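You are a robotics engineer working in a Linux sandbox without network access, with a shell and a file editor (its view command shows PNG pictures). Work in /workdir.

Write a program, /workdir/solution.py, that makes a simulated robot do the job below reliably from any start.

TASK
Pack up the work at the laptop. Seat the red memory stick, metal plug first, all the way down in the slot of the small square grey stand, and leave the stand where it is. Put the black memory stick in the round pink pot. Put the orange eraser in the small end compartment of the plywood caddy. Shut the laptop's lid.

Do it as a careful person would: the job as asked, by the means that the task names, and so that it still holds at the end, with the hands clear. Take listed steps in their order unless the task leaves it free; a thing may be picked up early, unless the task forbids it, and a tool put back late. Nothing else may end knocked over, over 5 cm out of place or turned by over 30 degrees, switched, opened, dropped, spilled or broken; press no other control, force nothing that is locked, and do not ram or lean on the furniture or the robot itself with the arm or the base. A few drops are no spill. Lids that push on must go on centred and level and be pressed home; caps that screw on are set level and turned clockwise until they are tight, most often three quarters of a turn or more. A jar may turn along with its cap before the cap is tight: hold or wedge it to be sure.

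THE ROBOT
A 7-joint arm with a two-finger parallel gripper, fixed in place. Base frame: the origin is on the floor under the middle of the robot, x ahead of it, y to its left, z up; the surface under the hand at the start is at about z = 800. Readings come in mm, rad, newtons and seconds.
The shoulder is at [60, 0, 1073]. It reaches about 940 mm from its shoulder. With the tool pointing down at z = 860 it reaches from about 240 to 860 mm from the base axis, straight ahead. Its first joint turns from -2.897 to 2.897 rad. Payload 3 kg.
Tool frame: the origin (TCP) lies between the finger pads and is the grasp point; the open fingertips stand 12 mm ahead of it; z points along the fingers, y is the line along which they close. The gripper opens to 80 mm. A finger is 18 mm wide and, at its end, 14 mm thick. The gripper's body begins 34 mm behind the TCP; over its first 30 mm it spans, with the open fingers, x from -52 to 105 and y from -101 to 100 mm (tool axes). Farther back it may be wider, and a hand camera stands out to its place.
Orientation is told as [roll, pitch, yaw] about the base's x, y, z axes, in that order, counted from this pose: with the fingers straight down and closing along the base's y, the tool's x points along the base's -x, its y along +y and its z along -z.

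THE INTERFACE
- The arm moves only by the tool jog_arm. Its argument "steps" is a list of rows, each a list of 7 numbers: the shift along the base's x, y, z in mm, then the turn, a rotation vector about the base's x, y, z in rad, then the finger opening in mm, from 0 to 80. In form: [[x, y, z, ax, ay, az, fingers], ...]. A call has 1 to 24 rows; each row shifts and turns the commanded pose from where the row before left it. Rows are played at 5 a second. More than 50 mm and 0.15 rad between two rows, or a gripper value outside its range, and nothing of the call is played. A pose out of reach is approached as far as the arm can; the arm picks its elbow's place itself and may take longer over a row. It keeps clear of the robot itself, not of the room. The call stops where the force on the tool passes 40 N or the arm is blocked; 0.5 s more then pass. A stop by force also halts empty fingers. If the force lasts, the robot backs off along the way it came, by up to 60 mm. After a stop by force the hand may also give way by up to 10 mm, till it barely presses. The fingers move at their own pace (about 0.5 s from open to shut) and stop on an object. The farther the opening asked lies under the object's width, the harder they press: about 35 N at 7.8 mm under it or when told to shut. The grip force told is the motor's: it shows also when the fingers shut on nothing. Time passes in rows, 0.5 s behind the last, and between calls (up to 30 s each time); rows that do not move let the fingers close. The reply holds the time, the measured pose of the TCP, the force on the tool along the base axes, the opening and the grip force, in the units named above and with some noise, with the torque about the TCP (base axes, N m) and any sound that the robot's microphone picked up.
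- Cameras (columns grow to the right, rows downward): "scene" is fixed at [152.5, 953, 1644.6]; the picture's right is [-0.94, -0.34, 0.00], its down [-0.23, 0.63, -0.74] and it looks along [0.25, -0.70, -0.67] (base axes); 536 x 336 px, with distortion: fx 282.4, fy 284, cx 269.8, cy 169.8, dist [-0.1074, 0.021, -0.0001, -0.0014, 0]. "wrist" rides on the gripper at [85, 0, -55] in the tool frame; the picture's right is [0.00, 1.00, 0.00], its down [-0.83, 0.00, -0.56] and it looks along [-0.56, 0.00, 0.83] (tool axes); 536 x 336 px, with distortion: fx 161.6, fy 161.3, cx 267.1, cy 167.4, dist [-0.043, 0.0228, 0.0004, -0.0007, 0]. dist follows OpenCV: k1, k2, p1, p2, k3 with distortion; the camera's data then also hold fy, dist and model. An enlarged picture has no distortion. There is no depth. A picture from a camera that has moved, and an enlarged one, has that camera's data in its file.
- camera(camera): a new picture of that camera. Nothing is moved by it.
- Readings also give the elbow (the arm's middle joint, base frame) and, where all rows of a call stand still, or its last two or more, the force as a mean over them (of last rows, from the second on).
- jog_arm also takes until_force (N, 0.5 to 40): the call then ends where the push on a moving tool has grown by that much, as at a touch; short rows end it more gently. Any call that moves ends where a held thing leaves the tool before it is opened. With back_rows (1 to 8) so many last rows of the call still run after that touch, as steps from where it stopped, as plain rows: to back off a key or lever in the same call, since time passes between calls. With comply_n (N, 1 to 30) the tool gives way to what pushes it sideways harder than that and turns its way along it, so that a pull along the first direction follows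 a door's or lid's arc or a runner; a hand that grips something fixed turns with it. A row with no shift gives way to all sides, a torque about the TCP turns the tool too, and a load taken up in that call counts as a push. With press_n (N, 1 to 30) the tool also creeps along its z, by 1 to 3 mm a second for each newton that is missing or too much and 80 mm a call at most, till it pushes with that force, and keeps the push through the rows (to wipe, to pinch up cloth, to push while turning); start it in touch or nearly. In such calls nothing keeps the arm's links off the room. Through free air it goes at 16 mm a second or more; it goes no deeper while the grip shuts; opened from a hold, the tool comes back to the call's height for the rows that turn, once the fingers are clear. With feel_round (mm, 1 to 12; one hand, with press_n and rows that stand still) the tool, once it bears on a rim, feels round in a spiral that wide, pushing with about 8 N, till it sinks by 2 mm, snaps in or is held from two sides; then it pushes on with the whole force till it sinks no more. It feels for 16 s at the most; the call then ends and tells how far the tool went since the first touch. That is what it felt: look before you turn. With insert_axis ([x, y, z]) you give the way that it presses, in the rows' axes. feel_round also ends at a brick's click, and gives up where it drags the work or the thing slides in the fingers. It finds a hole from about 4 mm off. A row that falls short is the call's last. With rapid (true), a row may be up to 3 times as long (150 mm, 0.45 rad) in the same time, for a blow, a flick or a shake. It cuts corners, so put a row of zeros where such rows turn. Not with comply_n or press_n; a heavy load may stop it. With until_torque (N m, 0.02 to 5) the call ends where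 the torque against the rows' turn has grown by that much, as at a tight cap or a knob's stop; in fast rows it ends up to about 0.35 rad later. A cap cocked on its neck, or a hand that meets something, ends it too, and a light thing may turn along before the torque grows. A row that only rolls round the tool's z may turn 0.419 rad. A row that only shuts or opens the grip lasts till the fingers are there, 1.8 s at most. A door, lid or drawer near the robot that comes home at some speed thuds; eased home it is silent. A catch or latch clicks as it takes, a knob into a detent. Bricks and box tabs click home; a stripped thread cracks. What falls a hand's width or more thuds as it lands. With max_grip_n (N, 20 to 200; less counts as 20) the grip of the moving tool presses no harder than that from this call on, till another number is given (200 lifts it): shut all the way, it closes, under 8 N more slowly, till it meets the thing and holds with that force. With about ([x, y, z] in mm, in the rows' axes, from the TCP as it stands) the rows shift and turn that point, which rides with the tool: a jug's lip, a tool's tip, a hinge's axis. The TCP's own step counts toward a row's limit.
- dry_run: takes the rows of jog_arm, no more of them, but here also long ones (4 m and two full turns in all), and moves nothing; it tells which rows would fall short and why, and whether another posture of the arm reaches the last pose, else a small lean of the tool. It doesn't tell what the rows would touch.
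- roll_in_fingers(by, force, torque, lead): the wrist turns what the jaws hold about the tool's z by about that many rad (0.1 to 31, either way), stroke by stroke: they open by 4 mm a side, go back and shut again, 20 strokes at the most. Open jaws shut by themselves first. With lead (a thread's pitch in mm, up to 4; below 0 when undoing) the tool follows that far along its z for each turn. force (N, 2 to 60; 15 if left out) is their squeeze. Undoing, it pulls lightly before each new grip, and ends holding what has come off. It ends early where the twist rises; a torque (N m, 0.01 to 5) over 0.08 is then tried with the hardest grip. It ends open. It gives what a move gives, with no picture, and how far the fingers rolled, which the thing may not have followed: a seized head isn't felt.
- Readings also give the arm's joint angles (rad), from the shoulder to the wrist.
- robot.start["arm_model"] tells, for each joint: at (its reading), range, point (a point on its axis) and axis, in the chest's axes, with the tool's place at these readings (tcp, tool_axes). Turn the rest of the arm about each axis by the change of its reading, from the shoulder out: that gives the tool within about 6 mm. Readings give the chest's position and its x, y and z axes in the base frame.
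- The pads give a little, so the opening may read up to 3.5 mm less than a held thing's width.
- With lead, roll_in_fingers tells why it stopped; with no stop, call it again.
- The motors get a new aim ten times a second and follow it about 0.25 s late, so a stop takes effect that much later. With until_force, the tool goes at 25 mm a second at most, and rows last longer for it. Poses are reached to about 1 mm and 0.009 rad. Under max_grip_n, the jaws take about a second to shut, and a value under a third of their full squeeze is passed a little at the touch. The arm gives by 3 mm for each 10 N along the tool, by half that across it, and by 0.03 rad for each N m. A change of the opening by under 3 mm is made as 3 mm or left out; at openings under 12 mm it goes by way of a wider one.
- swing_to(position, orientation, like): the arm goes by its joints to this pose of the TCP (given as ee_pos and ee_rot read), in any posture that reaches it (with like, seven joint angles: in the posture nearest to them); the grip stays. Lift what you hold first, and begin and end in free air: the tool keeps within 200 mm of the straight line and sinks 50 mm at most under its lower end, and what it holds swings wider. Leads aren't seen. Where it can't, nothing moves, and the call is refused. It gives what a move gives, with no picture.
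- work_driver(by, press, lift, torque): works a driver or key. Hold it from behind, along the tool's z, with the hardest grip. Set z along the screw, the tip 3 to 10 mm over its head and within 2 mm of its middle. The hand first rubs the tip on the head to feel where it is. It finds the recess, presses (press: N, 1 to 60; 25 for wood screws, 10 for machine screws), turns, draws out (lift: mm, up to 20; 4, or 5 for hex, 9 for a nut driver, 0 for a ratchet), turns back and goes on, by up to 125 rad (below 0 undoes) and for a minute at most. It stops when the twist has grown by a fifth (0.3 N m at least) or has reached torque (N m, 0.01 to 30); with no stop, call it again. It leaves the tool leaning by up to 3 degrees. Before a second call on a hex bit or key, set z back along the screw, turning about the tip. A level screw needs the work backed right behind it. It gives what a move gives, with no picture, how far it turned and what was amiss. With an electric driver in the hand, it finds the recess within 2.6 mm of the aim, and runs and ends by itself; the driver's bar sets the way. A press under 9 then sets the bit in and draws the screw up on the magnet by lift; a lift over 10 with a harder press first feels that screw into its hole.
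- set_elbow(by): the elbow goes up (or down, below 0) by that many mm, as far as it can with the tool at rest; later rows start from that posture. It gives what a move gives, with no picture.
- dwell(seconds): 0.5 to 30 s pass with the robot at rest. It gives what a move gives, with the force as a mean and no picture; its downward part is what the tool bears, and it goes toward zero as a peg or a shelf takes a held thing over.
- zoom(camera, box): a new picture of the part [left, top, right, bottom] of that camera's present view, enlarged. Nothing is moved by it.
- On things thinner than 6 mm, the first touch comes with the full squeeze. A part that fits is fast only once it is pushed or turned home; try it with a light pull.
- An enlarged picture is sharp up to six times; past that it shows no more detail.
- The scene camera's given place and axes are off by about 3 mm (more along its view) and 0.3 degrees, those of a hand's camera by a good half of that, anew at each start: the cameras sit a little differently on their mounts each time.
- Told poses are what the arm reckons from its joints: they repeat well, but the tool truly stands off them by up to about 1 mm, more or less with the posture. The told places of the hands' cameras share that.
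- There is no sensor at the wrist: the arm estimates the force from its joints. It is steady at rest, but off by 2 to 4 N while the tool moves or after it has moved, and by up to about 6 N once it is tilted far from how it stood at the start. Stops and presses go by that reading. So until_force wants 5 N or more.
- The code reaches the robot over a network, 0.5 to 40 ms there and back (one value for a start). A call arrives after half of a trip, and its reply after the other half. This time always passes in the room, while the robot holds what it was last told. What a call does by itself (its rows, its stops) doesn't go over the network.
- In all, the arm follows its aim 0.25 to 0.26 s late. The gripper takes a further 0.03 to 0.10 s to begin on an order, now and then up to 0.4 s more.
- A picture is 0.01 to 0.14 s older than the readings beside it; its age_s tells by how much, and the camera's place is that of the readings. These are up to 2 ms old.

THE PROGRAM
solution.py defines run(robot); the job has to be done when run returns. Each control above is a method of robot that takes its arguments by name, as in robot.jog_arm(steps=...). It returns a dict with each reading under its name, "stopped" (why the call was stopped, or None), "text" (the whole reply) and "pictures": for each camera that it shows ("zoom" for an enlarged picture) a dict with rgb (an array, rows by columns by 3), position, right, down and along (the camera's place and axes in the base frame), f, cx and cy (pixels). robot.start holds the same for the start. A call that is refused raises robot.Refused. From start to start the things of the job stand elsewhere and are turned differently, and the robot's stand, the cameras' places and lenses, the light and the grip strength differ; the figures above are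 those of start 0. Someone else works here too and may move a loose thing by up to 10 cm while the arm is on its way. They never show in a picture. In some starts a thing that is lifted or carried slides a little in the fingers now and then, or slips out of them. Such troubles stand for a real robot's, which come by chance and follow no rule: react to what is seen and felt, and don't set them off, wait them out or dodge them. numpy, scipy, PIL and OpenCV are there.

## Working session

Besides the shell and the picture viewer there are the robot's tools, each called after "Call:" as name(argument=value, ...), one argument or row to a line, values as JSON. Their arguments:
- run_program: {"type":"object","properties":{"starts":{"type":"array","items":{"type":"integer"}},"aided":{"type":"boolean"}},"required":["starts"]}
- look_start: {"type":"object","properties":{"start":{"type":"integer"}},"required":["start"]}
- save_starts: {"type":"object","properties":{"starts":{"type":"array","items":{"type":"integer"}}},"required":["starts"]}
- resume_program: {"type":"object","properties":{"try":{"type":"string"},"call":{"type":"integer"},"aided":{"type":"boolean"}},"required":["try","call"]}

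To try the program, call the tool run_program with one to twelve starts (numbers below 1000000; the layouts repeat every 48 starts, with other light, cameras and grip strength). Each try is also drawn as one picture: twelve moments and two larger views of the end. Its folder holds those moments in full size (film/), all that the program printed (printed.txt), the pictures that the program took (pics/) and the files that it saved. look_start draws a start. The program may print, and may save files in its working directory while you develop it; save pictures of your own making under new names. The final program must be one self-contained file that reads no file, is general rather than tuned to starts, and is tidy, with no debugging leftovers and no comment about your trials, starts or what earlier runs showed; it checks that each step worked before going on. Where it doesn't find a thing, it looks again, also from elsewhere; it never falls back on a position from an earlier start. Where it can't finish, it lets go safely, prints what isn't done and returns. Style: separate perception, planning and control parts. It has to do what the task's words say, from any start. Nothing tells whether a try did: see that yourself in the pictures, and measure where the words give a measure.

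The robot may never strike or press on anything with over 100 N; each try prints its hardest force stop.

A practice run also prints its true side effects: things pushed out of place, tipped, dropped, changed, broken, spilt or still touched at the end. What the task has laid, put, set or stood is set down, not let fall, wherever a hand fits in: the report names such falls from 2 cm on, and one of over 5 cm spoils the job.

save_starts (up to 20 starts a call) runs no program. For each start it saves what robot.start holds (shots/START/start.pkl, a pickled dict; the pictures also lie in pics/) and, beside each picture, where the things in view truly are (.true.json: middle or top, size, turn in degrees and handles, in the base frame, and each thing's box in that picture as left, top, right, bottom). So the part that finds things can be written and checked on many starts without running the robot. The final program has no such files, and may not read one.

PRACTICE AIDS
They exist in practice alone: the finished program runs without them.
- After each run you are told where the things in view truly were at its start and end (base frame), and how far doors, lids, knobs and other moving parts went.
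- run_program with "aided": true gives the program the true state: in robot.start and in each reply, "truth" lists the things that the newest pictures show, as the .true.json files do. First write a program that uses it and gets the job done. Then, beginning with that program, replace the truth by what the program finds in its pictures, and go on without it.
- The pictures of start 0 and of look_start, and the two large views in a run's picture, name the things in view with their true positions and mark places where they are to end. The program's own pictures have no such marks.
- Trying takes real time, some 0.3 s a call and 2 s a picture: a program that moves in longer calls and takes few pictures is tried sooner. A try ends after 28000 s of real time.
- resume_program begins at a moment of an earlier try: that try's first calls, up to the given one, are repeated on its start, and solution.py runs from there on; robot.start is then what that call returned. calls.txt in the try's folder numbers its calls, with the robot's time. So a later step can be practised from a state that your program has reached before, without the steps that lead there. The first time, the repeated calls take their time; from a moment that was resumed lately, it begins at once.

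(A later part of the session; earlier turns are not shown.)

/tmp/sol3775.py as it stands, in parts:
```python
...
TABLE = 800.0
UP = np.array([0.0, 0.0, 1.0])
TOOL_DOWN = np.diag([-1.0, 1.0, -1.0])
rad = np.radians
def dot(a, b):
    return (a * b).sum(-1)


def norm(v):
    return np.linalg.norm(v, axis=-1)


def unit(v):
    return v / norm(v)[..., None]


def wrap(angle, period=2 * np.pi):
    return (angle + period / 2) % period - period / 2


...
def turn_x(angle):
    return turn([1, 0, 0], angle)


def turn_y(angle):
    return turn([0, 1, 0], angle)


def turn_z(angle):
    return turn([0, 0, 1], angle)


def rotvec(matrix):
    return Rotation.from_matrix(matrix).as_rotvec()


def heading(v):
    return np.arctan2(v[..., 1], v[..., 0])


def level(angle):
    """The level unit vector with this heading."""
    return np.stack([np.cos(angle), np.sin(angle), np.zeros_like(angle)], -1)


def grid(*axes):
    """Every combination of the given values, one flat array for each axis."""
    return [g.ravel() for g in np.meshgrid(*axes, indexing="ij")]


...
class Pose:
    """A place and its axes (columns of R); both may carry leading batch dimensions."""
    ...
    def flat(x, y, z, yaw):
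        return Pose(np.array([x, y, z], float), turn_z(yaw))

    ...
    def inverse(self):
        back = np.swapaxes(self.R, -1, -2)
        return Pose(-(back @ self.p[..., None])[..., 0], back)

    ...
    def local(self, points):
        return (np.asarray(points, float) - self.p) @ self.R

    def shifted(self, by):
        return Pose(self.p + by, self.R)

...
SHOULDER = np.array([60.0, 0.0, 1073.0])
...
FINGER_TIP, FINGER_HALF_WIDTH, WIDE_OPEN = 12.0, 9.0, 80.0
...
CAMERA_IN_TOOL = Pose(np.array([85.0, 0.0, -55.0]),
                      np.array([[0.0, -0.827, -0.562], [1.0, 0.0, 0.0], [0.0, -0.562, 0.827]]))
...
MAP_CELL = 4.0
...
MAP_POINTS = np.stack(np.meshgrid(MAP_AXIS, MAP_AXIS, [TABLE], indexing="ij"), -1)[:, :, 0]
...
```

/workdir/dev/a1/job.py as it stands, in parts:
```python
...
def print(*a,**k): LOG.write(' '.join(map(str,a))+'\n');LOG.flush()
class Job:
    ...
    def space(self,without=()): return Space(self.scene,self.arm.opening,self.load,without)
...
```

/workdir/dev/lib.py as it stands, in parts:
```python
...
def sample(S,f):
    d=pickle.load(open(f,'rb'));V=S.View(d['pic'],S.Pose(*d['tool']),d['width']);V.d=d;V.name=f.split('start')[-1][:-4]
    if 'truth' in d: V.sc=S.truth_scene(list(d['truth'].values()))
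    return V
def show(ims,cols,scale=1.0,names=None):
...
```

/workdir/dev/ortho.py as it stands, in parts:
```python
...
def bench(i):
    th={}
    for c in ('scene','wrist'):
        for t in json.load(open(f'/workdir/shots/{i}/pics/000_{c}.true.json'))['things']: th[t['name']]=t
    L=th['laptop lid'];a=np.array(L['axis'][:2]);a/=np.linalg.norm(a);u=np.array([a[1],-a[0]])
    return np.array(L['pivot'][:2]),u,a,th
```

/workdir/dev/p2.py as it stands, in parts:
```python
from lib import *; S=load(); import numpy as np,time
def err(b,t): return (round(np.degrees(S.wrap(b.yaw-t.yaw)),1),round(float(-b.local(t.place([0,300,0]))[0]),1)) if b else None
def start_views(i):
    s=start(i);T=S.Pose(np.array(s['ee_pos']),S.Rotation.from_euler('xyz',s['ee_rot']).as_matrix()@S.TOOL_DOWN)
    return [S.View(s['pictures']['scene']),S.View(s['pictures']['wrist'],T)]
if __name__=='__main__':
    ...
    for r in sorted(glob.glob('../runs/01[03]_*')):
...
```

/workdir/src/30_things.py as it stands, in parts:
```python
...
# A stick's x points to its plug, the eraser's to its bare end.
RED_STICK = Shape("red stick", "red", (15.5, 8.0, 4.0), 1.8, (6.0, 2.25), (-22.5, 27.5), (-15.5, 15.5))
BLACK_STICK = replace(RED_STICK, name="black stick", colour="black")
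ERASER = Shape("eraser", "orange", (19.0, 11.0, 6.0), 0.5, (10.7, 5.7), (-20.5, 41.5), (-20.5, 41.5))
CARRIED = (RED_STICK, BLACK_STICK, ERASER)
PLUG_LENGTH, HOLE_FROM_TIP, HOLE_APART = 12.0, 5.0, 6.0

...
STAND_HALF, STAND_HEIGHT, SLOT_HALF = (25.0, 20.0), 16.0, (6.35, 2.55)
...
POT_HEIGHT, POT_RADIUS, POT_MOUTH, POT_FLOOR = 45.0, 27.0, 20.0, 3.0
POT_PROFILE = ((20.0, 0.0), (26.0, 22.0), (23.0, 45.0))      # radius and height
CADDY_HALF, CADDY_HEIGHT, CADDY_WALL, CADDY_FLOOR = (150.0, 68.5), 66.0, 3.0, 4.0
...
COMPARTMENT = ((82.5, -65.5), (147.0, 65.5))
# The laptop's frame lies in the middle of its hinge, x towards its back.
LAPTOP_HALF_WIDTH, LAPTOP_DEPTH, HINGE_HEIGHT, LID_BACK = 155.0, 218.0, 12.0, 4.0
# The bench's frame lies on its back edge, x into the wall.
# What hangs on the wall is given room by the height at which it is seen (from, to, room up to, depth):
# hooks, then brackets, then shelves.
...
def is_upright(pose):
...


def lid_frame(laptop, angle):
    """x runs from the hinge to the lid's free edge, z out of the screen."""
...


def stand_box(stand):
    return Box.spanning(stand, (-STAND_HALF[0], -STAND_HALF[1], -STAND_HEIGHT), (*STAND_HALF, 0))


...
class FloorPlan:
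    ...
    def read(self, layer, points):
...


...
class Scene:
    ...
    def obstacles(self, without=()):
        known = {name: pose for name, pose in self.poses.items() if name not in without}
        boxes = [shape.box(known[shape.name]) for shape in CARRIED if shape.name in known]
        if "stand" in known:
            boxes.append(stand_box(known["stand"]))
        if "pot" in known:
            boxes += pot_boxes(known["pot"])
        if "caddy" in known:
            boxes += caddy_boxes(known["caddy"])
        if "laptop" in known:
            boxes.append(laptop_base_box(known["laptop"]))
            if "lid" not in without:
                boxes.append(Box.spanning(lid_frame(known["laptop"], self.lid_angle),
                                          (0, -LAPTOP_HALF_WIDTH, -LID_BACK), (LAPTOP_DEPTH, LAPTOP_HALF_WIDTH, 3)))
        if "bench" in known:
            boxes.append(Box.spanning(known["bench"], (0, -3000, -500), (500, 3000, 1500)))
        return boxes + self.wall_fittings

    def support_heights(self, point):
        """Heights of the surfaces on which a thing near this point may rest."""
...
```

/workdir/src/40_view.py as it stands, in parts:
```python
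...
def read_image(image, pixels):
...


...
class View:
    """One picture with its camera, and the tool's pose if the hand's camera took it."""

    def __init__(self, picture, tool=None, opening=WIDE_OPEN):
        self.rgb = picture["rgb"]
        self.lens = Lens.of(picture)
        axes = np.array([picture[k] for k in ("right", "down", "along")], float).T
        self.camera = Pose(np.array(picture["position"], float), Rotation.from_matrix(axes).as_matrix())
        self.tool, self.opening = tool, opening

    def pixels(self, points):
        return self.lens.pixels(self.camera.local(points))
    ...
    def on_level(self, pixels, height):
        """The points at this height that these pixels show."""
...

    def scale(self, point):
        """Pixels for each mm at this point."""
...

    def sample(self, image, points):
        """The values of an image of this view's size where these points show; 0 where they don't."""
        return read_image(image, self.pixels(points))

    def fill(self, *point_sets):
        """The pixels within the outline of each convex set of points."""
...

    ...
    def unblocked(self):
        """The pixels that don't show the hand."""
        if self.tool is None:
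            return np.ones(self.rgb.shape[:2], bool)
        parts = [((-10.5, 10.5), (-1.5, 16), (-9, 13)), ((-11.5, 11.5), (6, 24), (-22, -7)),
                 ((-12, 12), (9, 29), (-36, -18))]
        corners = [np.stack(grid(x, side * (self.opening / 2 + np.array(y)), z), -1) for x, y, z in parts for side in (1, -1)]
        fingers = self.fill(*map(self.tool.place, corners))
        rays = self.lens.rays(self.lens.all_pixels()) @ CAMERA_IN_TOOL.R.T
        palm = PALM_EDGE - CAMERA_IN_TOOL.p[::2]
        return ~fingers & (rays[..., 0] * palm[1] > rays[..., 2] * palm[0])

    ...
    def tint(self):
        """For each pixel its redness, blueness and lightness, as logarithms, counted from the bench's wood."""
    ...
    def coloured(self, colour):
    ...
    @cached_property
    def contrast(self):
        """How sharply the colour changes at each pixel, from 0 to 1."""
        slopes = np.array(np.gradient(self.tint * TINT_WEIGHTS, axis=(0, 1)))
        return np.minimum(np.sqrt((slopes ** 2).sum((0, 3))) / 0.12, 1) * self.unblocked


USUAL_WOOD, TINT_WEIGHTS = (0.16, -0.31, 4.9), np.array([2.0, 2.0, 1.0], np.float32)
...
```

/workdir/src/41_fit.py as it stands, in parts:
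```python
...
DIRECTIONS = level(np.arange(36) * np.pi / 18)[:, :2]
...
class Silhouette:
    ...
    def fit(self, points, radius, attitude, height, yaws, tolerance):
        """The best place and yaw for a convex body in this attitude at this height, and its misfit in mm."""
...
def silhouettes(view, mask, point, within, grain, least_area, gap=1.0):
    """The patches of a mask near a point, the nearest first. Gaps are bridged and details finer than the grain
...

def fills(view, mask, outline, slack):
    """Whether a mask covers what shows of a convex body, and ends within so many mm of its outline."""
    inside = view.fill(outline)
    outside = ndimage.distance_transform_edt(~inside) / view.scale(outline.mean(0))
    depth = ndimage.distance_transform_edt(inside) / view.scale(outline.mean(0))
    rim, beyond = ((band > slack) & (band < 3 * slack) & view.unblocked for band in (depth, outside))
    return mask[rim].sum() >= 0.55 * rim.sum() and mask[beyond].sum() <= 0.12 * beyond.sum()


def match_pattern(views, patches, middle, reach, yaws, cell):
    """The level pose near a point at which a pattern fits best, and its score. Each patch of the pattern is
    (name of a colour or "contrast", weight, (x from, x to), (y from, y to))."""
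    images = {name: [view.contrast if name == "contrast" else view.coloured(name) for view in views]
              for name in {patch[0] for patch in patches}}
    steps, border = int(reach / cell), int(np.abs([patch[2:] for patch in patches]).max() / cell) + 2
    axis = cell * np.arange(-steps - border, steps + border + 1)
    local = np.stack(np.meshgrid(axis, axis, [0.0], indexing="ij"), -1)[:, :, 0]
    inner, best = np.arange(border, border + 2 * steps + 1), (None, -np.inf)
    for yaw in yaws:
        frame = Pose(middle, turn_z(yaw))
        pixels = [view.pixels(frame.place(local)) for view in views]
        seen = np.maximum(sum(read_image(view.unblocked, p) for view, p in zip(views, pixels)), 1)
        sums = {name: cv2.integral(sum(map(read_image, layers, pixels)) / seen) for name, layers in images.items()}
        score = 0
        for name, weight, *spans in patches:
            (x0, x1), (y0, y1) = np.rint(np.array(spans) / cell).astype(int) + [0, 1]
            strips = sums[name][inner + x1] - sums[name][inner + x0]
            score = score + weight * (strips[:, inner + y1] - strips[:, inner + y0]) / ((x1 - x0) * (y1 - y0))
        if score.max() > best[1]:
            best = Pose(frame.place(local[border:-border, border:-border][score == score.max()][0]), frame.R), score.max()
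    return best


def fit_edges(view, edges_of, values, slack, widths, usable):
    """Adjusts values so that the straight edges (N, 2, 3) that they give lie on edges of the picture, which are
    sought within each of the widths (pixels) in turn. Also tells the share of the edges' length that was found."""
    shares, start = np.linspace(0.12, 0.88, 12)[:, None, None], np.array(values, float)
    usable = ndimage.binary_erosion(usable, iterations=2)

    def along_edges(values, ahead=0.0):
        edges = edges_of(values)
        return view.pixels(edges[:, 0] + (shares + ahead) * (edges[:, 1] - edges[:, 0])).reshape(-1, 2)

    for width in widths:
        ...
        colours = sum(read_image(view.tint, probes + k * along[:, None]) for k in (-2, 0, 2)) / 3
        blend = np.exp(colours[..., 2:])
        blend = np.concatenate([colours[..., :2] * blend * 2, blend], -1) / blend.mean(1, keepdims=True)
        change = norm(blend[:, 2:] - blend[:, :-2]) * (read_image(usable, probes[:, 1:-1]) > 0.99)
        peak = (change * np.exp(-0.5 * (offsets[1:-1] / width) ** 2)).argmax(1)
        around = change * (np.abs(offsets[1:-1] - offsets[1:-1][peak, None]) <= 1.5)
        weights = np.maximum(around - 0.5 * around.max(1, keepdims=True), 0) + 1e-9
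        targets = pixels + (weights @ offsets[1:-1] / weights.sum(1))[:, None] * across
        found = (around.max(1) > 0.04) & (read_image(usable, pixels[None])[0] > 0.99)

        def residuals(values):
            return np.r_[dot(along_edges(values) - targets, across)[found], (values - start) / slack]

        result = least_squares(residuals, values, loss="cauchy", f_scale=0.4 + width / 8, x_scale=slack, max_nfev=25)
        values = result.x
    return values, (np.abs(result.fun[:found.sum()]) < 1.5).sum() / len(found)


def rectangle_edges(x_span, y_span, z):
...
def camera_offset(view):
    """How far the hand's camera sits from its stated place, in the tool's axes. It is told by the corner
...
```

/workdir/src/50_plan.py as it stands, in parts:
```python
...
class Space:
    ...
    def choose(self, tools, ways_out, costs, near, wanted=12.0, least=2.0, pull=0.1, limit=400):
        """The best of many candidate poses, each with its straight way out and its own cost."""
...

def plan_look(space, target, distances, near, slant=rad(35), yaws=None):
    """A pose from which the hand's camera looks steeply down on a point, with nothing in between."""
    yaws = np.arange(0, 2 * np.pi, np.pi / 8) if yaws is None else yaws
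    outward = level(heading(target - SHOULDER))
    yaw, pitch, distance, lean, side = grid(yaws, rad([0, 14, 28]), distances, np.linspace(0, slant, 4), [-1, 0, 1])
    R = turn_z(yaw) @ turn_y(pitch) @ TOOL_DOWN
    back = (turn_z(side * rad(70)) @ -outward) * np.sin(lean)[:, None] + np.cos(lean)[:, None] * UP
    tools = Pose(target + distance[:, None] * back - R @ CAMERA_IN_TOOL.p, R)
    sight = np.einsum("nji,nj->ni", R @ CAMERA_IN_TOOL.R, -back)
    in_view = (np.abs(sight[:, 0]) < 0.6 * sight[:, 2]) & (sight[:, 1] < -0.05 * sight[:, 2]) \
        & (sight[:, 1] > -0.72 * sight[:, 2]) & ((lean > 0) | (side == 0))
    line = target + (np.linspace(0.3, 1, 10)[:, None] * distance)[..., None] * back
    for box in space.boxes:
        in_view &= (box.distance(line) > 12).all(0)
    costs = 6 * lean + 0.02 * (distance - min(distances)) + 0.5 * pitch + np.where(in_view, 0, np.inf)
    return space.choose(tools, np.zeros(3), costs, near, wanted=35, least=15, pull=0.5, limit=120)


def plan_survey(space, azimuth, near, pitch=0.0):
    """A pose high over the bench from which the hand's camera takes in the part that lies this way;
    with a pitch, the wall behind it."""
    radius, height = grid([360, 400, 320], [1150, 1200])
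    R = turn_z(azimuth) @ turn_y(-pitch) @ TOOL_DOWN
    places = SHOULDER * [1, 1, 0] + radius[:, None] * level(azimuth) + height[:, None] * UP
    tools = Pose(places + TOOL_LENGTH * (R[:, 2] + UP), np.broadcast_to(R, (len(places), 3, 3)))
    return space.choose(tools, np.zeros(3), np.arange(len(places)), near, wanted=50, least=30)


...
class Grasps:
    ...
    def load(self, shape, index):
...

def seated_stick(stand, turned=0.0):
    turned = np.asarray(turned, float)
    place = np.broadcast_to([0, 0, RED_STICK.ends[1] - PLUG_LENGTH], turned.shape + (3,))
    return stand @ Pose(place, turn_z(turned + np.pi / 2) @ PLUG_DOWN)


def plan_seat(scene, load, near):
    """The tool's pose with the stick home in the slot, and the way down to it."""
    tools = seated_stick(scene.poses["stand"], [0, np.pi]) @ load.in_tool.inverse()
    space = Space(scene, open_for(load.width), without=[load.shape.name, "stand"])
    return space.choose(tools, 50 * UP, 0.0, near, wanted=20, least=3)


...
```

```bash
cd /workdir && export OMP_NUM_THREADS=1 OPENBLAS_NUM_THREADS=1 && cat > src/43_things.py <<'E'


# ======================================================================================
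# Perception: the things
# ======================================================================================

# For each loose thing its colour, the height at which it is sought, and the sides of a square that this
# colour fills and of one that it leaves nearly empty.
SPOT_MARKS = {"red stick": ("red", 5, 12, 50), "black stick": ("black", 5, 12, 50), "eraser": ("orange", 9, 16, 60),
              "pot": ("pink", 25, 32, 110), "stand": ("grey", 12, 32, 72), "caddy": ("plywood", 45, 110, 380)}
# For each colour the finest detail, the least area and the widest gap of a patch.
PATCH_SIZES = {"red": (2.5, 60, 1), "black": (2.5, 60, 1), "orange": (2.5, 60, 1), "pink": (2, 400, 6),
               "plywood": (9, 9000, 30)}
FLAT, ON_EDGE, PLUG_DOWN = np.eye(3), turn_x(np.pi / 2), turn_y(np.pi / 2)
HALF_TURN_OF_YAWS = np.arange(12) * np.pi / 12


def likely_spots(views, name, bench, count=3):
    """Points on the bench where these views show a patch that could be the named thing, the likeliest first."""
    colour, height, inner, outer = SPOT_MARKS[name]
    points, score = MAP_POINTS + height * UP, 0

    def share(cells, side):
        return ndimage.uniform_filter(cells, 2 * int(side / MAP_CELL / 2) + 1)

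    def around(cells):
        return (1.4 ** 2 * share(cells, 1.4 * outer) - share(cells, outer)) / (1.4 ** 2 - 1)

    for view in views:
        pixels = view.pixels(points)
        own, wood = read_image(view.coloured(colour), pixels), read_image(view.bare_wood, pixels)
        filled = share(own, inner)
        score = np.maximum(score, (filled - around(own) + 0.5 * around(wood) + 0.2 * share(own, 1.6 * inner)) * (filled > 0.35))
    from_wall = -bench.local(points)[..., 0]
    score[(from_wall < 0) | (from_wall > bench.p[:2] @ bench.R[:2, 0] - 150) | (norm(points - SHOULDER) > 1100)] = 0
    spots = []
    while len(spots) < count and score.max() > 0.6:
        spots.append(points[score == score.max()][0])
        score[norm(points - spots[-1]) < outer / 2] = 0
    return spots


def patches(view, colour, near, within):
    """The silhouettes of one colour near a point; black ones without the shadows round them."""
    mask = view.coloured(colour)
    first = next(silhouettes(view, mask, near, within, 4.0, 60), None) if colour == "black" else None
    if first:
        core = view.fill(view.on_level(first.middle, near[2]) + 5 * np.vstack([np.eye(3), -np.eye(3)])) & mask
        if core.any():
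            _, blue, light = np.median(view.tint[core], 0)
            mask &= (view.tint[..., 2] < 0.72 * light) & (view.tint[..., 1] > 0.55 * blue)
    return silhouettes(view, mask, near, within, *PATCH_SIZES[colour])


def coloured_outline(name):
    """Points of the thing's own frame that span its coloured part, and the radius that goes round them."""
    if name == "pot":
        return np.vstack([radius * level(np.arange(32) * np.pi / 16) + height * UP for radius, height in POT_PROFILE]), 0.0
    if name == "caddy":
        return np.stack(grid([-1, 1], [-1, 1], [0, 1]), -1) * (*CADDY_HALF, CADDY_HEIGHT), 0.0
    shape = SHAPES[name]
    return np.stack(grid(*[[-1, 1]] * 3), -1) * (np.array(shape.half) - shape.rounding), shape.rounding


def misplacement(view, name, pose):
    """By how many mm the picture puts a thing's outline off the place where it is thought to be."""
    points, radius = coloured_outline(name)
    points = pose.place(points)
    found = patches(view, SPOT_MARKS[name][0], points.mean(0), 30 + np.ptp(points, axis=0).max() / 2)
    return min((np.abs(patch.misfit(points, radius)).mean() for patch in found), default=np.inf)


# ----- the sticks and the eraser -----

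def end_evidence(view, shape, pose):
    """How clearly something sticks out of the coloured part at its +x end, and how clearly it has a plug's holes."""
    up, side = (2, 1) if abs(pose.R[2, 2]) > 0.7 else (1, 2)
    top = np.eye(3)[up] * np.sign(pose.R[2, up]) * shape.tip[up - 1]

    def colours(xs, offsets):
        x, offset = grid(xs, offsets)
        points = pose.place(top + x[:, None] * [1, 0, 0] + offset[:, None] * np.eye(3)[side])
        return view.sample(view.tint * TINT_WEIGHTS, points).reshape(len(xs), len(offsets), 3)

    half = shape.tip[side - 1]
    xs = np.r_[np.linspace(shape.half[0] + 3, shape.half[0] + 4, 2), np.linspace(shape.ends[1] - 3, shape.ends[1] - 1.5, 4)]
    on, beside = np.median(colours(xs, np.linspace(-0.5, 0.5, 5) * half), 1), colours(xs, [-half - 6, half + 6])
    evidence = np.median(np.minimum(norm(on[:, None] - beside).min(1), 1))
    if shape is not ERASER and up == 2:
        light = colours(shape.ends[1] - HOLE_FROM_TIP + np.arange(-1.5, 1.6, 0.5), [-HOLE_APART / 2, 0, HOLE_APART / 2])[..., 2]
        evidence += np.clip((light[:, 1] - light[:, ::2].max(1)).max(), 0, 0.6)
    return evidence


def find_carried(view, shape, near, within, scene):
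    """The pose of a stick or the eraser that rests within so many mm of a point, or None."""
    rests = [(FLAT, shape.half[2], 0.0), (ON_EDGE, shape.half[1], 0.1)]
    if shape is not ERASER:
        rests.append((PLUG_DOWN, shape.ends[1], 0.1))
    for patch in patches(view, shape.colour, near, within):
        fits = []
        for top in scene.support_heights(view.on_level(patch.middle, TABLE + 12)):
            for attitude, height, doubt in rests:
                pose, misfit = patch.fit(*coloured_outline(shape.name), attitude, top + height, HALF_TURN_OF_YAWS, 0.6)
                fits.append((misfit + doubt + 0.1 * (top > TABLE), pose))
        misfit, pose = min(fits, key=lambda fit: fit[0])
        if misfit > 0.7 + 0.6 / view.scale(pose.p) or patch.cut_off.mean() > 0.5:
            continue
        if is_upright(pose):
            return pose
        either_way = [pose, Pose(pose.p, turn_z(np.pi) @ pose.R)]
        evidence = [end_evidence(view, shape, way) for way in either_way]
        if max(evidence) > 0.15:
            return either_way[np.argmax(evidence)]
    return None


def find_held(view, shape, in_tool):
    """The pose in the tool's frame of a held thing, which may have slid or pivoted between the jaws, or None."""
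    points, radius = coloured_outline(shape.name)
    patch = next(patches(view, shape.colour, view.tool.place(in_tool.p), 25), None)
    if patch is None:
        return None

    def moved(values):
        return Pose(values[:3], turn_y(values[3])) @ in_tool

    def residuals(values):
        misfit = patch.misfit((view.tool @ moved(values)).place(points), radius + values[4])
        return np.r_[misfit, values / (8, 1.5, 8, 0.25, 0.2)]

    best = least_squares(residuals, np.zeros(5), loss="soft_l1", f_scale=0.4, x_scale=[1, 1, 1, 0.05, 1], max_nfev=40)
    return moved(best.x * [1, 0, 1, 1, 0]) if np.abs(best.fun).mean() < 0.5 else None


# ----- the pot and the caddy -----

def find_pot(view, near, within):
    for patch in patches(view, "pink", near, within):
        pose, misfit = patch.fit(*coloured_outline("pot"), FLAT, TABLE, [0.0], 2.0)
        if misfit < 2.0 and patch.cut_off.mean() < 0.5:
            return pose
    return None


def find_caddy(view, near, within):
    """The caddy's pose. The black lead that stands beside the small end compartment tells its ends apart."""
    for patch in patches(view, "plywood", near, within):
        pose, misfit = patch.fit(*coloured_outline("caddy"), FLAT, TABLE, HALF_TURN_OF_YAWS, 3.0)
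        if misfit > 4.5 or patch.cut_off.mean() > 0.45:
            continue
        either_way = [pose, pose @ Pose.flat(0, 0, 0, np.pi)]
        angle, aside = grid(np.linspace(0.35, np.pi - 0.35, 15), np.linspace(-8, 8, 9))
        arch = np.c_[69 + aside, 54 * np.cos(angle), CADDY_HEIGHT + 54 * np.sin(angle)]
        darkness = [view.sample(view.coloured("black"), way.place(arch)).reshape(15, 9).max(1).mean() for way in either_way]
        return either_way[np.argmax(darkness)]
    return None


def area_through(view, opening, mask):
    """How many square mm of a mask show through an opening."""
    return (view.fill(opening) & mask).sum() / view.scale(opening.mean(0)) ** 2


def stick_in_pot(view, pot):
    """An empty pot is pink all through; a stick in it shows as black and bare metal."""
    mouth = pot.place(POT_MOUTH * level(np.arange(16) * np.pi / 8) + POT_HEIGHT * UP)
    return area_through(view, mouth, view.coloured("dull"))


def eraser_in_caddy(view, caddy):
    (x0, y0), (x1, y1) = COMPARTMENT
    mouth = caddy.place(rectangle_edges((x0, x1), (y0, y1), CADDY_HEIGHT)[:, 0])
    return area_through(view, mouth, view.coloured("orange"))


# ----- the stand -----

def seen_block_edges(frame, x_span, y_span, height, camera):
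    """The edges that outline a block whose top lies in this frame: those of its foot on the sides that show."""
    edges = rectangle_edges(x_span, y_span, 0)
    outward = np.cross(edges[:, 1] - edges[:, 0], UP)
    edges[dot(outward, frame.local(camera) - edges[:, 0]) > 0, :, 2] = -height
    return edges


def fit_stand(view, guess, usable, free_height=False):
    """The stand's pose, refined on those of its edges that lie in usable pixels, or None."""
    (x, y), (slot_x, slot_y) = STAND_HALF, SLOT_HALF
    edges = np.vstack([seen_block_edges(guess, (-x, x), (-y, y), STAND_HEIGHT, view.camera.p),
                       rectangle_edges((-slot_x, slot_x), (-slot_y, slot_y), 0)])
    values, share = fit_edges(view, lambda values: Pose.flat(*values).place(edges), np.r_[guess.p, guess.yaw],
                              np.array([10, 10, 5 if free_height else 0.01, 0.3]),
                              np.maximum(view.scale(guess.p) * np.array([2.5, 1.2, 0.5]), 2), usable)
    return Pose.flat(*values) if share > 0.65 else None


def find_stand(view, near, within):
    """The stand with its slot empty: an even grey square with sharp edges and a dark middle."""
    x, y = STAND_HALF
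    pattern = [("grey", 1.0, (2 - x, x - 2), (2 - y, y - 2)), ("contrast", -1.5, (4 - x, x - 4), (4 - y, y - 4)),
               ("dark", 1.0, (-5, 5), (-1, 1)), ("dark", -1.0, (-12, 12), (-9, 9))]
    for sign in (1, -1):
        pattern += [("contrast", 0.3, (sign * x, sign * x), (-y, y)), ("contrast", 0.3, (-x, x), (sign * y, sign * y))]
    top = np.r_[near[:2], TABLE + STAND_HEIGHT]
    guess, score = match_pattern([view], pattern, top, within, np.arange(30) * np.pi / 30, 1.0)
    return fit_stand(view, guess, view.unblocked) if score > 1.7 else None


def beside_stick(view, stick):
    """The pixels that show neither the hand nor the red stick in about this pose."""
    tip = np.stack(grid([0, RED_STICK.ends[1] + 0.3], [-7.2, 7.2], [-2.6, 2.6]), -1)
    body = np.stack(grid([RED_STICK.ends[0], RED_STICK.half[0]], [-9.5, 9.5], [-5, 5]), -1)
    return view.unblocked & ~view.fill(stick.place(tip), stick.place(body))


def find_plug(view, tip):
    """Where the tip of a downward plug is, told by its two holes, or None. Its height and its direction are
    those of the pose expected, whose x lies along the plug's width."""
    holes_at = tip.R @ [0, np.sign(tip.local(view.camera.p)[1]) * RED_STICK.tip[1], HOLE_FROM_TIP]
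    x, z = np.meshgrid(*[np.arange(-10, 10.01, 0.1)] * 2, indexing="ij")
    face = tip.place(np.stack([x, 0 * x, z], -1)) + holes_at
    light = view.sample(np.log(view.rgb.mean(-1) + 10), face)
    square = ndimage.uniform_filter(light, 13)
    darker = np.min([np.roll(square, (i, j), (0, 1)) for i, j in ((19, 0), (-19, 0), (0, 20), (0, -20))], 0) - square
    apart = int(10 * HOLE_APART)
    pair = np.minimum(darker[:-apart], darker[apart:])[20:-20, 25:-25]
    if pair.max() < 0.12:
        return None
    first, holes = np.add(np.unravel_index(pair.argmax(), pair.shape), (20, 25)), []
    for i, j in (first, first + (apart, 0)):
        part = np.s_[i - 17:i + 18, j - 17:j + 18]
        weights = np.maximum(square[i, j] + 0.6 * darker[i, j] - light[part], 0)
        holes.append(weights.ravel() @ face[part].reshape(-1, 3) / weights.sum())
    return view.on_level(view.pixels(np.mean(holes, 0)), tip.p[2] + HOLE_FROM_TIP) - holes_at


def plug_depth(view, stand):
    """How deep the plug of a red stick over the slot reaches into it, told by the lower end of its body; or None."""
    points, radius = coloured_outline(RED_STICK.name)
    stick = seated_stick(stand)
    patch = next(patches(view, "red", stick.p, 25), None)
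    if patch is None:
        return None
    downward = unit(view.pixels(stand.p - UP) - view.pixels(stand.p))
    ends = np.argsort(DIRECTIONS @ downward)[-9:]
    rises = np.arange(-3, 30, 0.1)
    misfits = [np.abs(patch.misfit(stick.place(points) + rise * UP, radius)[ends]).mean() for rise in rises]
    return PLUG_LENGTH - rises[np.argmin(misfits)] if min(misfits) < 1.0 else None


# ----- the laptop -----

def spot_laptop(views, bench):
    """The open laptop, roughly: a grey palm rest before a dark keyboard, on wood. None if it doesn't show."""
    y, front = LAPTOP_HALF_WIDTH, -LAPTOP_DEPTH
    pattern = [("grey", 1.0, (front + 5, front + 85), (10 - y, y - 10)), ("black", 1.0, (front + 105, -25), (25 - y, y - 25)),
               ("wood", 0.5, (front - 35, front - 10), (-y, y)), ("wood", 0.25, (front, -60), (y + 10, y + 30)),
               ("wood", 0.25, (front, -60), (-y - 30, -y - 10))]
    middle = bench.place([-350, 0, HINGE_HEIGHT])
    pose, score = match_pattern(views, pattern, middle, 800, bench.yaw + rad(np.arange(-45, 46, 5)), 10.0)
    return pose if score > 2.2 else None


def fit_laptop(view, guess):
    """The laptop's pose, refined on the edges of its base, or None."""
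    edges = seen_block_edges(guess.shifted(-2 * UP), (-LAPTOP_DEPTH, 0), (-LAPTOP_HALF_WIDTH, LAPTOP_HALF_WIDTH),
                             HINGE_HEIGHT - 2, view.camera.p)[[0, 2, 3]] - 2 * UP

    def pose(values):
        return Pose.flat(*values[:2], guess.p[2], values[2])

    values, share = fit_edges(view, lambda values: pose(values).place(edges), np.r_[guess.p[:2], guess.yaw],
                              np.array([30, 30, 0.2]), np.maximum(view.scale(guess.p) * np.array([20, 10, 5, 3]), 2),
                              view.unblocked)
    return pose(values) if share > 0.5 else None


def find_lid_angle(view, laptop):
    """The angle at which the lid's side towards the camera fits best: the dark screen or the grey back."""
    edges_seen, shares = cv2.GaussianBlur(view.contrast, (0, 0), 1.0), np.linspace(0.05, 0.95, 12)
    screen, back = view.coloured("dark"), view.coloured("grey")

    def score(angle):
        lid = lid_frame(laptop, angle)
        colour, (length, half_width, z) = (screen, SCREEN) if lid.local(view.camera.p)[2] > 0 else (
            back, (LAPTOP_DEPTH, LAPTOP_HALF_WIDTH, -LID_BACK))
        edges = rectangle_edges((20, length), (-half_width, half_width), z)[:3]
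        outline = lid.place(edges[:, 0] + shares[:, None, None] * (edges[:, 1] - edges[:, 0]))
        face = lid.place(np.stack(grid(shares * length, (2 * shares - 1) * half_width, [z]), -1))
        return view.sample(edges_seen, outline).mean() + view.sample(colour, face).mean()

    return max(rad(np.arange(0, 131.0)), key=score)
E
python3 - <<'E'
p='/workdir/src/30_things.py';s=open(p).read()
s=s.replace("CARRIED = (RED_STICK, BLACK_STICK, ERASER)\nPLUG_LENGTH, HOLE_FROM_TIP, HOLE_APART = 12.0, 5.0, 6.0","SHAPES = {shape.name: shape for shape in (RED_STICK, BLACK_STICK, ERASER)}\nPLUG_LENGTH, HOLE_FROM_TIP, HOLE_APART = 12.0, 4.8, 6.0\nFLAT, ON_EDGE, PLUG_DOWN = np.eye(3), turn_x(np.pi / 2), turn_y(np.pi / 2)")
s=s.replace("boxes = [shape.box(known[shape.name]) for shape in CARRIED if shape.name in known]","boxes = [shape.box(known[name]) for name, shape in SHAPES.items() if name in known]")
s=s.replace("LID_BACK = 155.0, 218.0, 12.0, 4.0\n","LID_BACK = 155.0, 218.0, 12.0, 4.0\nSCREEN = (211.0, 150.0, 2.0)      # length, half width and height of the glass in the lid's frame\n")
s=s.replace('''def stand_box(stand):''','''def seated_stick(stand, turned=0.0):
    turned = np.asarray(turned, float)
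    place = np.broadcast_to([0, 0, RED_STICK.ends[1] - PLUG_LENGTH], turned.shape + (3,))
    return stand @ Pose(place, turn_z(turned + np.pi / 2) @ PLUG_DOWN)


def stand_box(stand):''')
open(p,'w').write(s)
p='/workdir/src/43_things.py';s=open(p).read()
s=s.replace("FLAT, ON_EDGE, PLUG_DOWN = np.eye(3), turn_x(np.pi / 2), turn_y(np.pi / 2)\n","");open(p,'w').write(s)
p='/workdir/src/50_plan.py';s=open(p).read()
a=s.index('def seated_stick');b=s.index('def plan_seat');s=s[:a]+s[b:]
a=s.index('def plan_look');b=s.index('def plan_survey')
s=s[:a]+'''def plan_look(space, outline, distances, near, slants=(0, 12, 24, 36)):
    """A pose from which the hand's camera looks down on all these points, at the slant that comes first if it
    can, with nothing in between."""
    target = outline.mean(0)
    yaw, pitch, distance, k, side = grid(np.arange(16) * np.pi / 8, rad([0, 14, 28]), distances, range(len(slants)), [-1, 0, 1])
    R, lean = turn_z(yaw) @ turn_y(pitch) @ TOOL_DOWN, rad(slants)[k]
    back = -level(heading(target - SHOULDER) + side * rad(70)) * np.sin(lean)[:, None] + np.cos(lean)[:, None] * UP
    cameras = target + distance[:, None] * back
    seen = (outline - cameras[:, None]) @ R @ CAMERA_IN_TOOL.R
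    right, down = np.moveaxis(seen[..., :2] / np.maximum(seen[..., 2:], 1), -1, 0)
    outside = np.max([np.abs(right) - 0.95, -0.97 - down, down - 0.2, 0 * down], (0, 2))
    costs = 1.25 * k + 0.02 * (distance - min(distances)) + 0.5 * pitch + 40 * outside
    costs[(outside > 0.3) | ((lean == 0) & (side != 0))] = np.inf
    alive, points = np.isfinite(costs), np.vstack([target, outline])
    lines = points + np.linspace(0.3, 1, 12)[:, None, None, None] * (cameras[alive, None] - points)
    hidden = np.zeros(lines.shape[1:3], bool)
    for box in space.boxes:
        hidden |= (box.distance(lines) < 10).any(0)
    costs[alive] += 8 * hidden.mean(1) + 20 * hidden[:, 0]
    return space.choose(Pose(cameras - R @ CAMERA_IN_TOOL.p, R), np.zeros(3), costs, near, wanted=35, least=15,
                        pull=0.5, limit=160)


'''+s[b:]
open(p,'w').write(s)
p='/workdir/src/41_fit.py';s=open(p).read()
a=s.index('def fills');b=s.index('def match_pattern');s=s[:a]+s[b:]
s=s.replace("    return values, (np.abs(result.fun[:found.sum()]) < 1.5).sum() / len(found)","    return values, (np.abs(result.fun[:found.sum()]) < 1.5).sum() / max(in_sight.sum(), len(found) / 3)")
s=s.replace("        found = (around.max(1) > 0.04) & (read_image(usable, pixels[None])[0] > 0.99)\n","        in_sight = read_image(usable, pixels[None])[0] > 0.99\n        found = in_sight & (around.max(1) > 0.04)\n")
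s=s.replace("Also tells the share of the edges' length that was found.","Also tells what share of the edges in sight was found.")
s=s.replace("def match_pattern(views, patches,","def match_pattern(views, pattern,").replace("for patch in patches}","for patch in pattern}").replace("for patch in patches])","for patch in pattern])").replace("*spans in patches:","*spans in pattern:")
open(p,'w').write(s)
p='/workdir/src/40_view.py';s=open(p).read()
s=s.replace('''    """One picture with its camera, and the tool's pose if the hand's camera took it."""

    def __init__(self, picture, tool=None, opening=WIDE_OPEN):''','''    """One picture with its camera. For the hand's camera, give the fingers' opening and the camera's offset."""

    def __init__(self, picture, opening=None, offset=(0, 0, 0)):''')
s=s.replace('''        self.camera = Pose(np.array(picture["position"], float), Rotation.from_matrix(axes).as_matrix())
        self.tool, self.opening = tool, opening
''','''        stated = Pose(np.array(picture["position"], float), Rotation.from_matrix(axes).as_matrix())
        self.tool, self.opening = stated @ CAMERA_IN_TOOL.inverse(), opening
        self.camera = stated.shifted(self.tool.R @ offset)
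''').replace("        if self.tool is None:","        if self.opening is None:")
open(p,'w').write(s)
p='/workdir/dev/lib.py';s=open(p).read()
s=s.replace("V=S.View(d['pic'],S.Pose(*d['tool']),d['width']);","V=S.View(d['pic'],d['width'],d['offset'] if 'offset' in d else offset(S,os.path.dirname(f)));")
s=s.replace("def sample(","""OFF={}
def offset(S,r):
    import numpy as np
    if r not in OFF: OFF[r]=np.median([S.camera_offset(S.View(pickle.load(open(f,'rb'))['pic'],80.)) for f in sorted(glob.glob(r+'/v00[1-4]*.pkl'))],0)
    return OFF[r]
def sample(""")
open(p,'w').write(s)
p='/workdir/dev/p2.py';s=open(p).read();s=s.replace("['wrist'],T)","['wrist'],80.)");open(p,'w').write(s)
E
cat > dev/p12.py <<'E'
from lib import *; S=load(); import numpy as np,time
G=lambda t:[sample(S,f) for f in sorted(glob.glob('../runs/01[03]_*/v*'+t+'.pkl'))]
NM={'red':'red stick','black':'black stick'}
r1=lambda x:None if x is None else np.round(x,1).tolist()
print('STILL (true, moved 8, moved 15)')
for k in ('red','black','eraser','pot','caddy'):
    n=NM.get(k,k);print(k,[tuple(r1(min(S.misplacement(V,n,V.sc.poses[n].shifted(d*S.level(a))) for a in np.arange(4)*1.57)) for d in (0,8,15)) for V in G('near_'+k)])
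print('HELD')
for k in ('red','black','eraser'):
    o=[]
    for V in G('held_'+k):
        if not V.d.get('load'): continue
        n,p,R,w=V.d['load'];P=S.Pose(p,R);sh=S.SHAPES[n];f=S.find_held(V,sh,P)
        t=V.d['truth'][{'red':'red memory stick','black':'memory stick'}.get(k,k)]
        o.append(None if f is None else (r1((f.place(sh.middle)-V.tool.local(t['centre']))[::2]),int(np.degrees(S.rotvec(f.R@R.T)[1]))))
    print(k,o)
print('POT',[int(S.stick_in_pot(V,V.sc.poses['pot'])) for V in G('look_pot')],[int(S.stick_in_pot(V,V.sc.poses['pot'])) for V in G('after_pot')])
print('CADDY',[int(S.eraser_in_caddy(V,V.sc.poses['caddy'])) for V in G('look_caddy')],[int(S.eraser_in_caddy(V,V.sc.poses['caddy'])) for V in G('after_caddy')])
for t in ('001_survey','look_laptop','after_laptop'):
    o=[]
    for V in G(t):
        L=V.sc.poses['laptop'];p=S.fit_laptop(V,L@S.Pose.flat(8,-8,0,.03));o.append(p and (r1(L.local(p.p)[:2]),round(np.degrees(S.find_lid_angle(V,p)))))
    print(t,o)
E
cd dev; python3 p12.py
```

```text
STILL (true, moved 8, moved 15)
red [(1.5, 2.3, 4.4), (1.9, 2.4, 4.7), (2.0, 2.5, 5.9), (0.4, 5.1, 9.6), (1.3, 2.6, 5.7), (0.7, 4.5, 8.9), (1.2, 3.0, 5.7), (2.6, 5.1, 9.1), (1.4, 3.8, 7.3), (1.6, 4.1, 7.7), (0.9, 4.6, 9.1), (1.2, 2.6, 5.2)]
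black [(1.4, 3.3, 6.6), (1.6, 3.9, 7.7), (1.4, 4.0, 7.8), (1.4, 4.2, 8.1), (0.7, 4.9, 9.5), (1.5, 3.6, 7.5), (1.5, 4.0, 7.8), (1.4, 4.1, 7.9), (1.4, 4.1, 8.0)]
eraser [(1.1, 4.3, 8.9), (0.7, 3.9, 7.7), (0.5, 5.0, 9.6), (0.3, 5.0, 9.6), (2.1, 2.8, 6.1), (0.2, 5.2, 9.8)]
pot [(1.5, 3.2, 5.8), (0.9, 2.1, 4.1), (0.8, 1.6, 3.3), (0.6, 1.6, 3.2), (0.8, 2.3, 4.2)]
caddy [(5.0, 5.9, 10.6), (4.0, 7.3, 13.8), (5.8, 8.4, 11.2), (3.3, 4.8, 8.0)]
HELD
red [None, None, None, None, ([-1.2, 3.3], -1), ([-0.8, 2.4], -1), ([-1.9, 1.3], -1), ([-2.0, 3.4], -2), ([-3.2, 5.2], -6), ([-3.0, 5.0], -5), ([-2.2, 0.9], 4), ([-2.3, 0.3], 4), None, ([-0.8, 1.8], 11), ([-8.8, -0.9], -33), ([-8.0, -1.8], -33), None, None, ([-1.0, 2.4], -1), ([-0.7, 2.4], -1), ([-1.2, 2.2], 0), ([-19.7, 22.3], -11), ([-4.7, 5.2], -4), ([-8.7, 5.4], -25)]
black [([-0.3, 0.7], 1), None, ([-4.1, 1.2], 8), ([-1.3, 0.8], 3), None, ([-0.5, 1.4], 2), ([-1.3, 1.5], 3), ([-3.6, 2.3], -1), ([-3.1, 0.9], 1), ([-0.8, 0.3], 1), ([2.6, 6.5], 29), ([-0.9, 0.7], 2), ([-0.7, 0.3], 2), None, ([-0.6, 0.6], 1), ([2.4, 5.8], 29)]
eraser [([0.7, 1.0], 1), ([1.5, -1.0], 1), None, ([-2.7, 3.0], 0), ([1.6, 0.1], 4), None, ([0.0, -1.2], 0), None, ([-12.5, 1.8], 28), ([-7.6, -3.1], 20), ([0.1, 0.6], 2), ([0.1, 1.2], 5)]
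POT [0, 0, 0, 0, 0, 0, 0, 0] [86, 71, 121, 79, 94]
CADDY [0, 0, 0, 0, 0, 0, 0, 0, 0, 0] [504, 538, 387, 607]
001_survey [([1.2, -1.6], 99), ([-1.0, -1.1], 98), ([-2.2, -2.6], 99), ([-1.7, -0.3], 98), ([-1.2, -2.6], 100), ([-1.2, -3.6], 101), ([0.9, -1.9], 99)]
look_laptop [([1.6, -0.3], 100), ([2.7, 0.7], 99), ([2.6, -16.8], 93), ([2.6, -15.3], 93), ([2.8, -17.2], 94), ([2.7, -17.4], 0)]
after_laptop [([-1.7, -1.1], 0), ([-1.5, -1.6], 0), ([8.1, -2.5], 0), ([8.1, -1.2], 0), ([8.1, -0.9], 0), ([-2.3, -1.3], 0), ([8.1, -1.6], 0)]
```

```bash
cd /workdir && export OMP_NUM_THREADS=1 OPENBLAS_NUM_THREADS=1 && python3 - <<'E'
p='/workdir/src/43_things.py';s=open(p).read()
a=s.index('def find_held');b=s.index('# ----- the pot and the caddy');s=s[:a]+s[b:]
s=s.replace('return area_through(view, mouth, view.coloured("dull"))','return area_through(view, mouth, view.coloured("dull")) > 15').replace('return area_through(view, mouth, view.coloured("orange"))','return area_through(view, mouth, view.coloured("orange")) > 50')
open(p,'w').write(s)
E
cat > dev/p13.py <<'E'
from lib import *; S=load(); import numpy as np,time
for r in sorted(glob.glob('../runs/013_*')):
    for f in sorted(glob.glob(r+'/v*touch.pkl')+glob.glob(r+'/v*push.pkl')+glob.glob(r+'/v*seated.pkl')):
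        V=sample(S,f);st=V.sc.poses['stand'];tz=V.d['truth']['red memory stick']['centre'][2]
        us=V.unblocked&~V.coloured('red');stick=None
        if V.d['load']:
            n,p,R,w=V.d['load'];stick=V.tool@S.Pose(p,R);us=S.beside_stick(V,stick)
        else: us=S.beside_stick(V,S.seated_stick(st))
        g=S.fit_stand(V,st,us,True)
        if g is None: print(V.name,'no stand');continue
        o=f'{V.name} z {tz} standz {g.p[2]:.1f} depth {S.plug_depth(V,g)}'[:60]
        if 'touch' in f and tz>839.5:
            tip=S.Pose(np.r_[stick.place([27.5,0,0])[:2],g.p[2]],S.turn_z(S.heading(stick.R[:,1])))
            q=S.find_plug(V,tip);o+=f' plug {None if q is None else g.local(q)[:2].round(2)} yaw {np.degrees(S.wrap(tip.yaw-g.yaw,np.pi)):.1f}'
        print(o)
E
cd dev; python3 p13.py
```

```text
12/v016_touch z 841.0 standz 815.3 depth 0.49999999999998757 plug [-0.19 -0.04] yaw -0.1
12/v018_touch z 841.0 standz 815.4 depth 0.7999999999999865 plug [-0.14 -0.38] yaw 0.0
12/v020_touch z 841.0 standz 815.2 depth -0.5000000000000142 plug [0.22 1.18] yaw -0.1
12/v022_touch z 841.0 standz 815.2 depth 0.49999999999998757 plug [-0.81  0.15] yaw -0.0
12/v024_touch z 841.0 standz 815.2 depth 0.09999999999998721 plug [1.13 0.7 ] yaw 0.0
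12/v026_touch z 841.0 standz 815.5 depth 0.2999999999999865 plug [-0.85  0.46] yaw -0.1
12/v028_touch z 841.0 standz 815.5 depth -1.4210854715202004 plug [-0.72  0.93] yaw -0.1
12/v030_touch z 841.0 standz 815.4 depth -0.5000000000000142 plug [-0.75  1.6 ] yaw -0.1
12/v032_touch z 839.0 standz 815.4 depth 2.6999999999999886
12/v033_push z 835.0 standz 815.3 depth 6.699999999999992
12/v034_push z 830.0 standz 815.6 depth 11.299999999999997
12/v035_push z 830.0 standz 815.6 depth 11.499999999999996
12/v036_push z 830.0 standz 815.5 depth 11.399999999999997
12/v037_seated z 830.0 standz 814.8 depth 10.999999999999996
3/v020_touch z 839.0 standz 815.0 depth -16.30000000000003
3/v021_push z 835.0 standz 815.0 depth 6.299999999999992
3/v022_push z 830.0 standz 814.9 depth -7.700000000000021
3/v023_push z 830.0 standz 815.2 depth 11.199999999999996
3/v024_push z 830.0 standz 814.9 depth 10.999999999999996
3/v025_seated z 830.0 standz 815.0 depth 9.499999999999995
5/v016_touch z 841.0 standz 815.1 depth -0.4000000000000128 plug [0.51 0.95] yaw -0.4
5/v018_touch z 841.0 standz 815.0 depth -0.30000000000001315 plug [0.33 0.88] yaw -0.4
5/v020_touch z 841.0 standz 815.0 depth -0.5000000000000142 plug [0.33 0.88] yaw -0.4
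5/v022_touch z 841.0 standz 815.2 depth 1.6999999999999886 plug [ 0.18 -1.22] yaw -0.5
5/v024_touch z 841.0 standz 815.1 depth -0.6000000000000139 plug [-0.28  1.02] yaw -0.6
5/v026_touch z 841.0 standz 814.9 depth 0.09999999999998721 plug [-1.14  0.41] yaw -0.5
5/v028_touch z 841.0 standz 815.0 depth -1.4210854715202004e plug [0.04 0.35] yaw -0.2
5/v030_touch z 841.0 standz 814.9 depth -0.7000000000000135 plug [-0.79  1.34] yaw -0.2
5/v032_touch z 841.0 standz 814.9 depth 0.09999999999998721 plug [0.97 0.4 ] yaw -0.2
5/v034_touch z 841.0 standz 815.3 depth 1.5999999999999872 plug [-0.9  -0.94] yaw -0.3
5/v036_touch z 841.0 standz 815.1 depth -0.8000000000000149 plug [0.09 1.06] yaw -0.2
5/v038_touch z 841.0 standz 815.0 depth 2.4999999999999893 plug [ 0.26 -1.95] yaw -0.3
5/v040_touch z 841.0 standz 815.0 depth -1.4210854715202004e plug [1.45 0.54] yaw -0.3
5/v042_touch z 841.0 standz 815.2 depth 0.2999999999999865 plug [-1.87  0.32] yaw -0.2
5/v043_push z 841.0 standz 815.2 depth 0.5999999999999872
5/v044_push z 841.0 standz 815.3 depth 0.5999999999999872
5/v045_push z 841.0 standz 815.3 depth 0.7999999999999865
5/v046_push z 841.0 standz 814.9 depth 2.9999999999999893
5/v047_seated z 805.0 standz 815.1 depth None
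7/v016_touch z 838.0 standz 815.2 depth 3.6999999999999904
7/v017_push z 835.0 standz 815.5 depth 6.3999999999999915
7/v018_push z 830.0 standz 815.2 depth 11.399999999999997
7/v019_push z 830.0 standz 815.3 depth 11.599999999999998
7/v020_push z 830.0 standz 815.3 depth 11.399999999999997
7/v021_seated z 830.0 standz 814.9 depth 11.599999999999998
```

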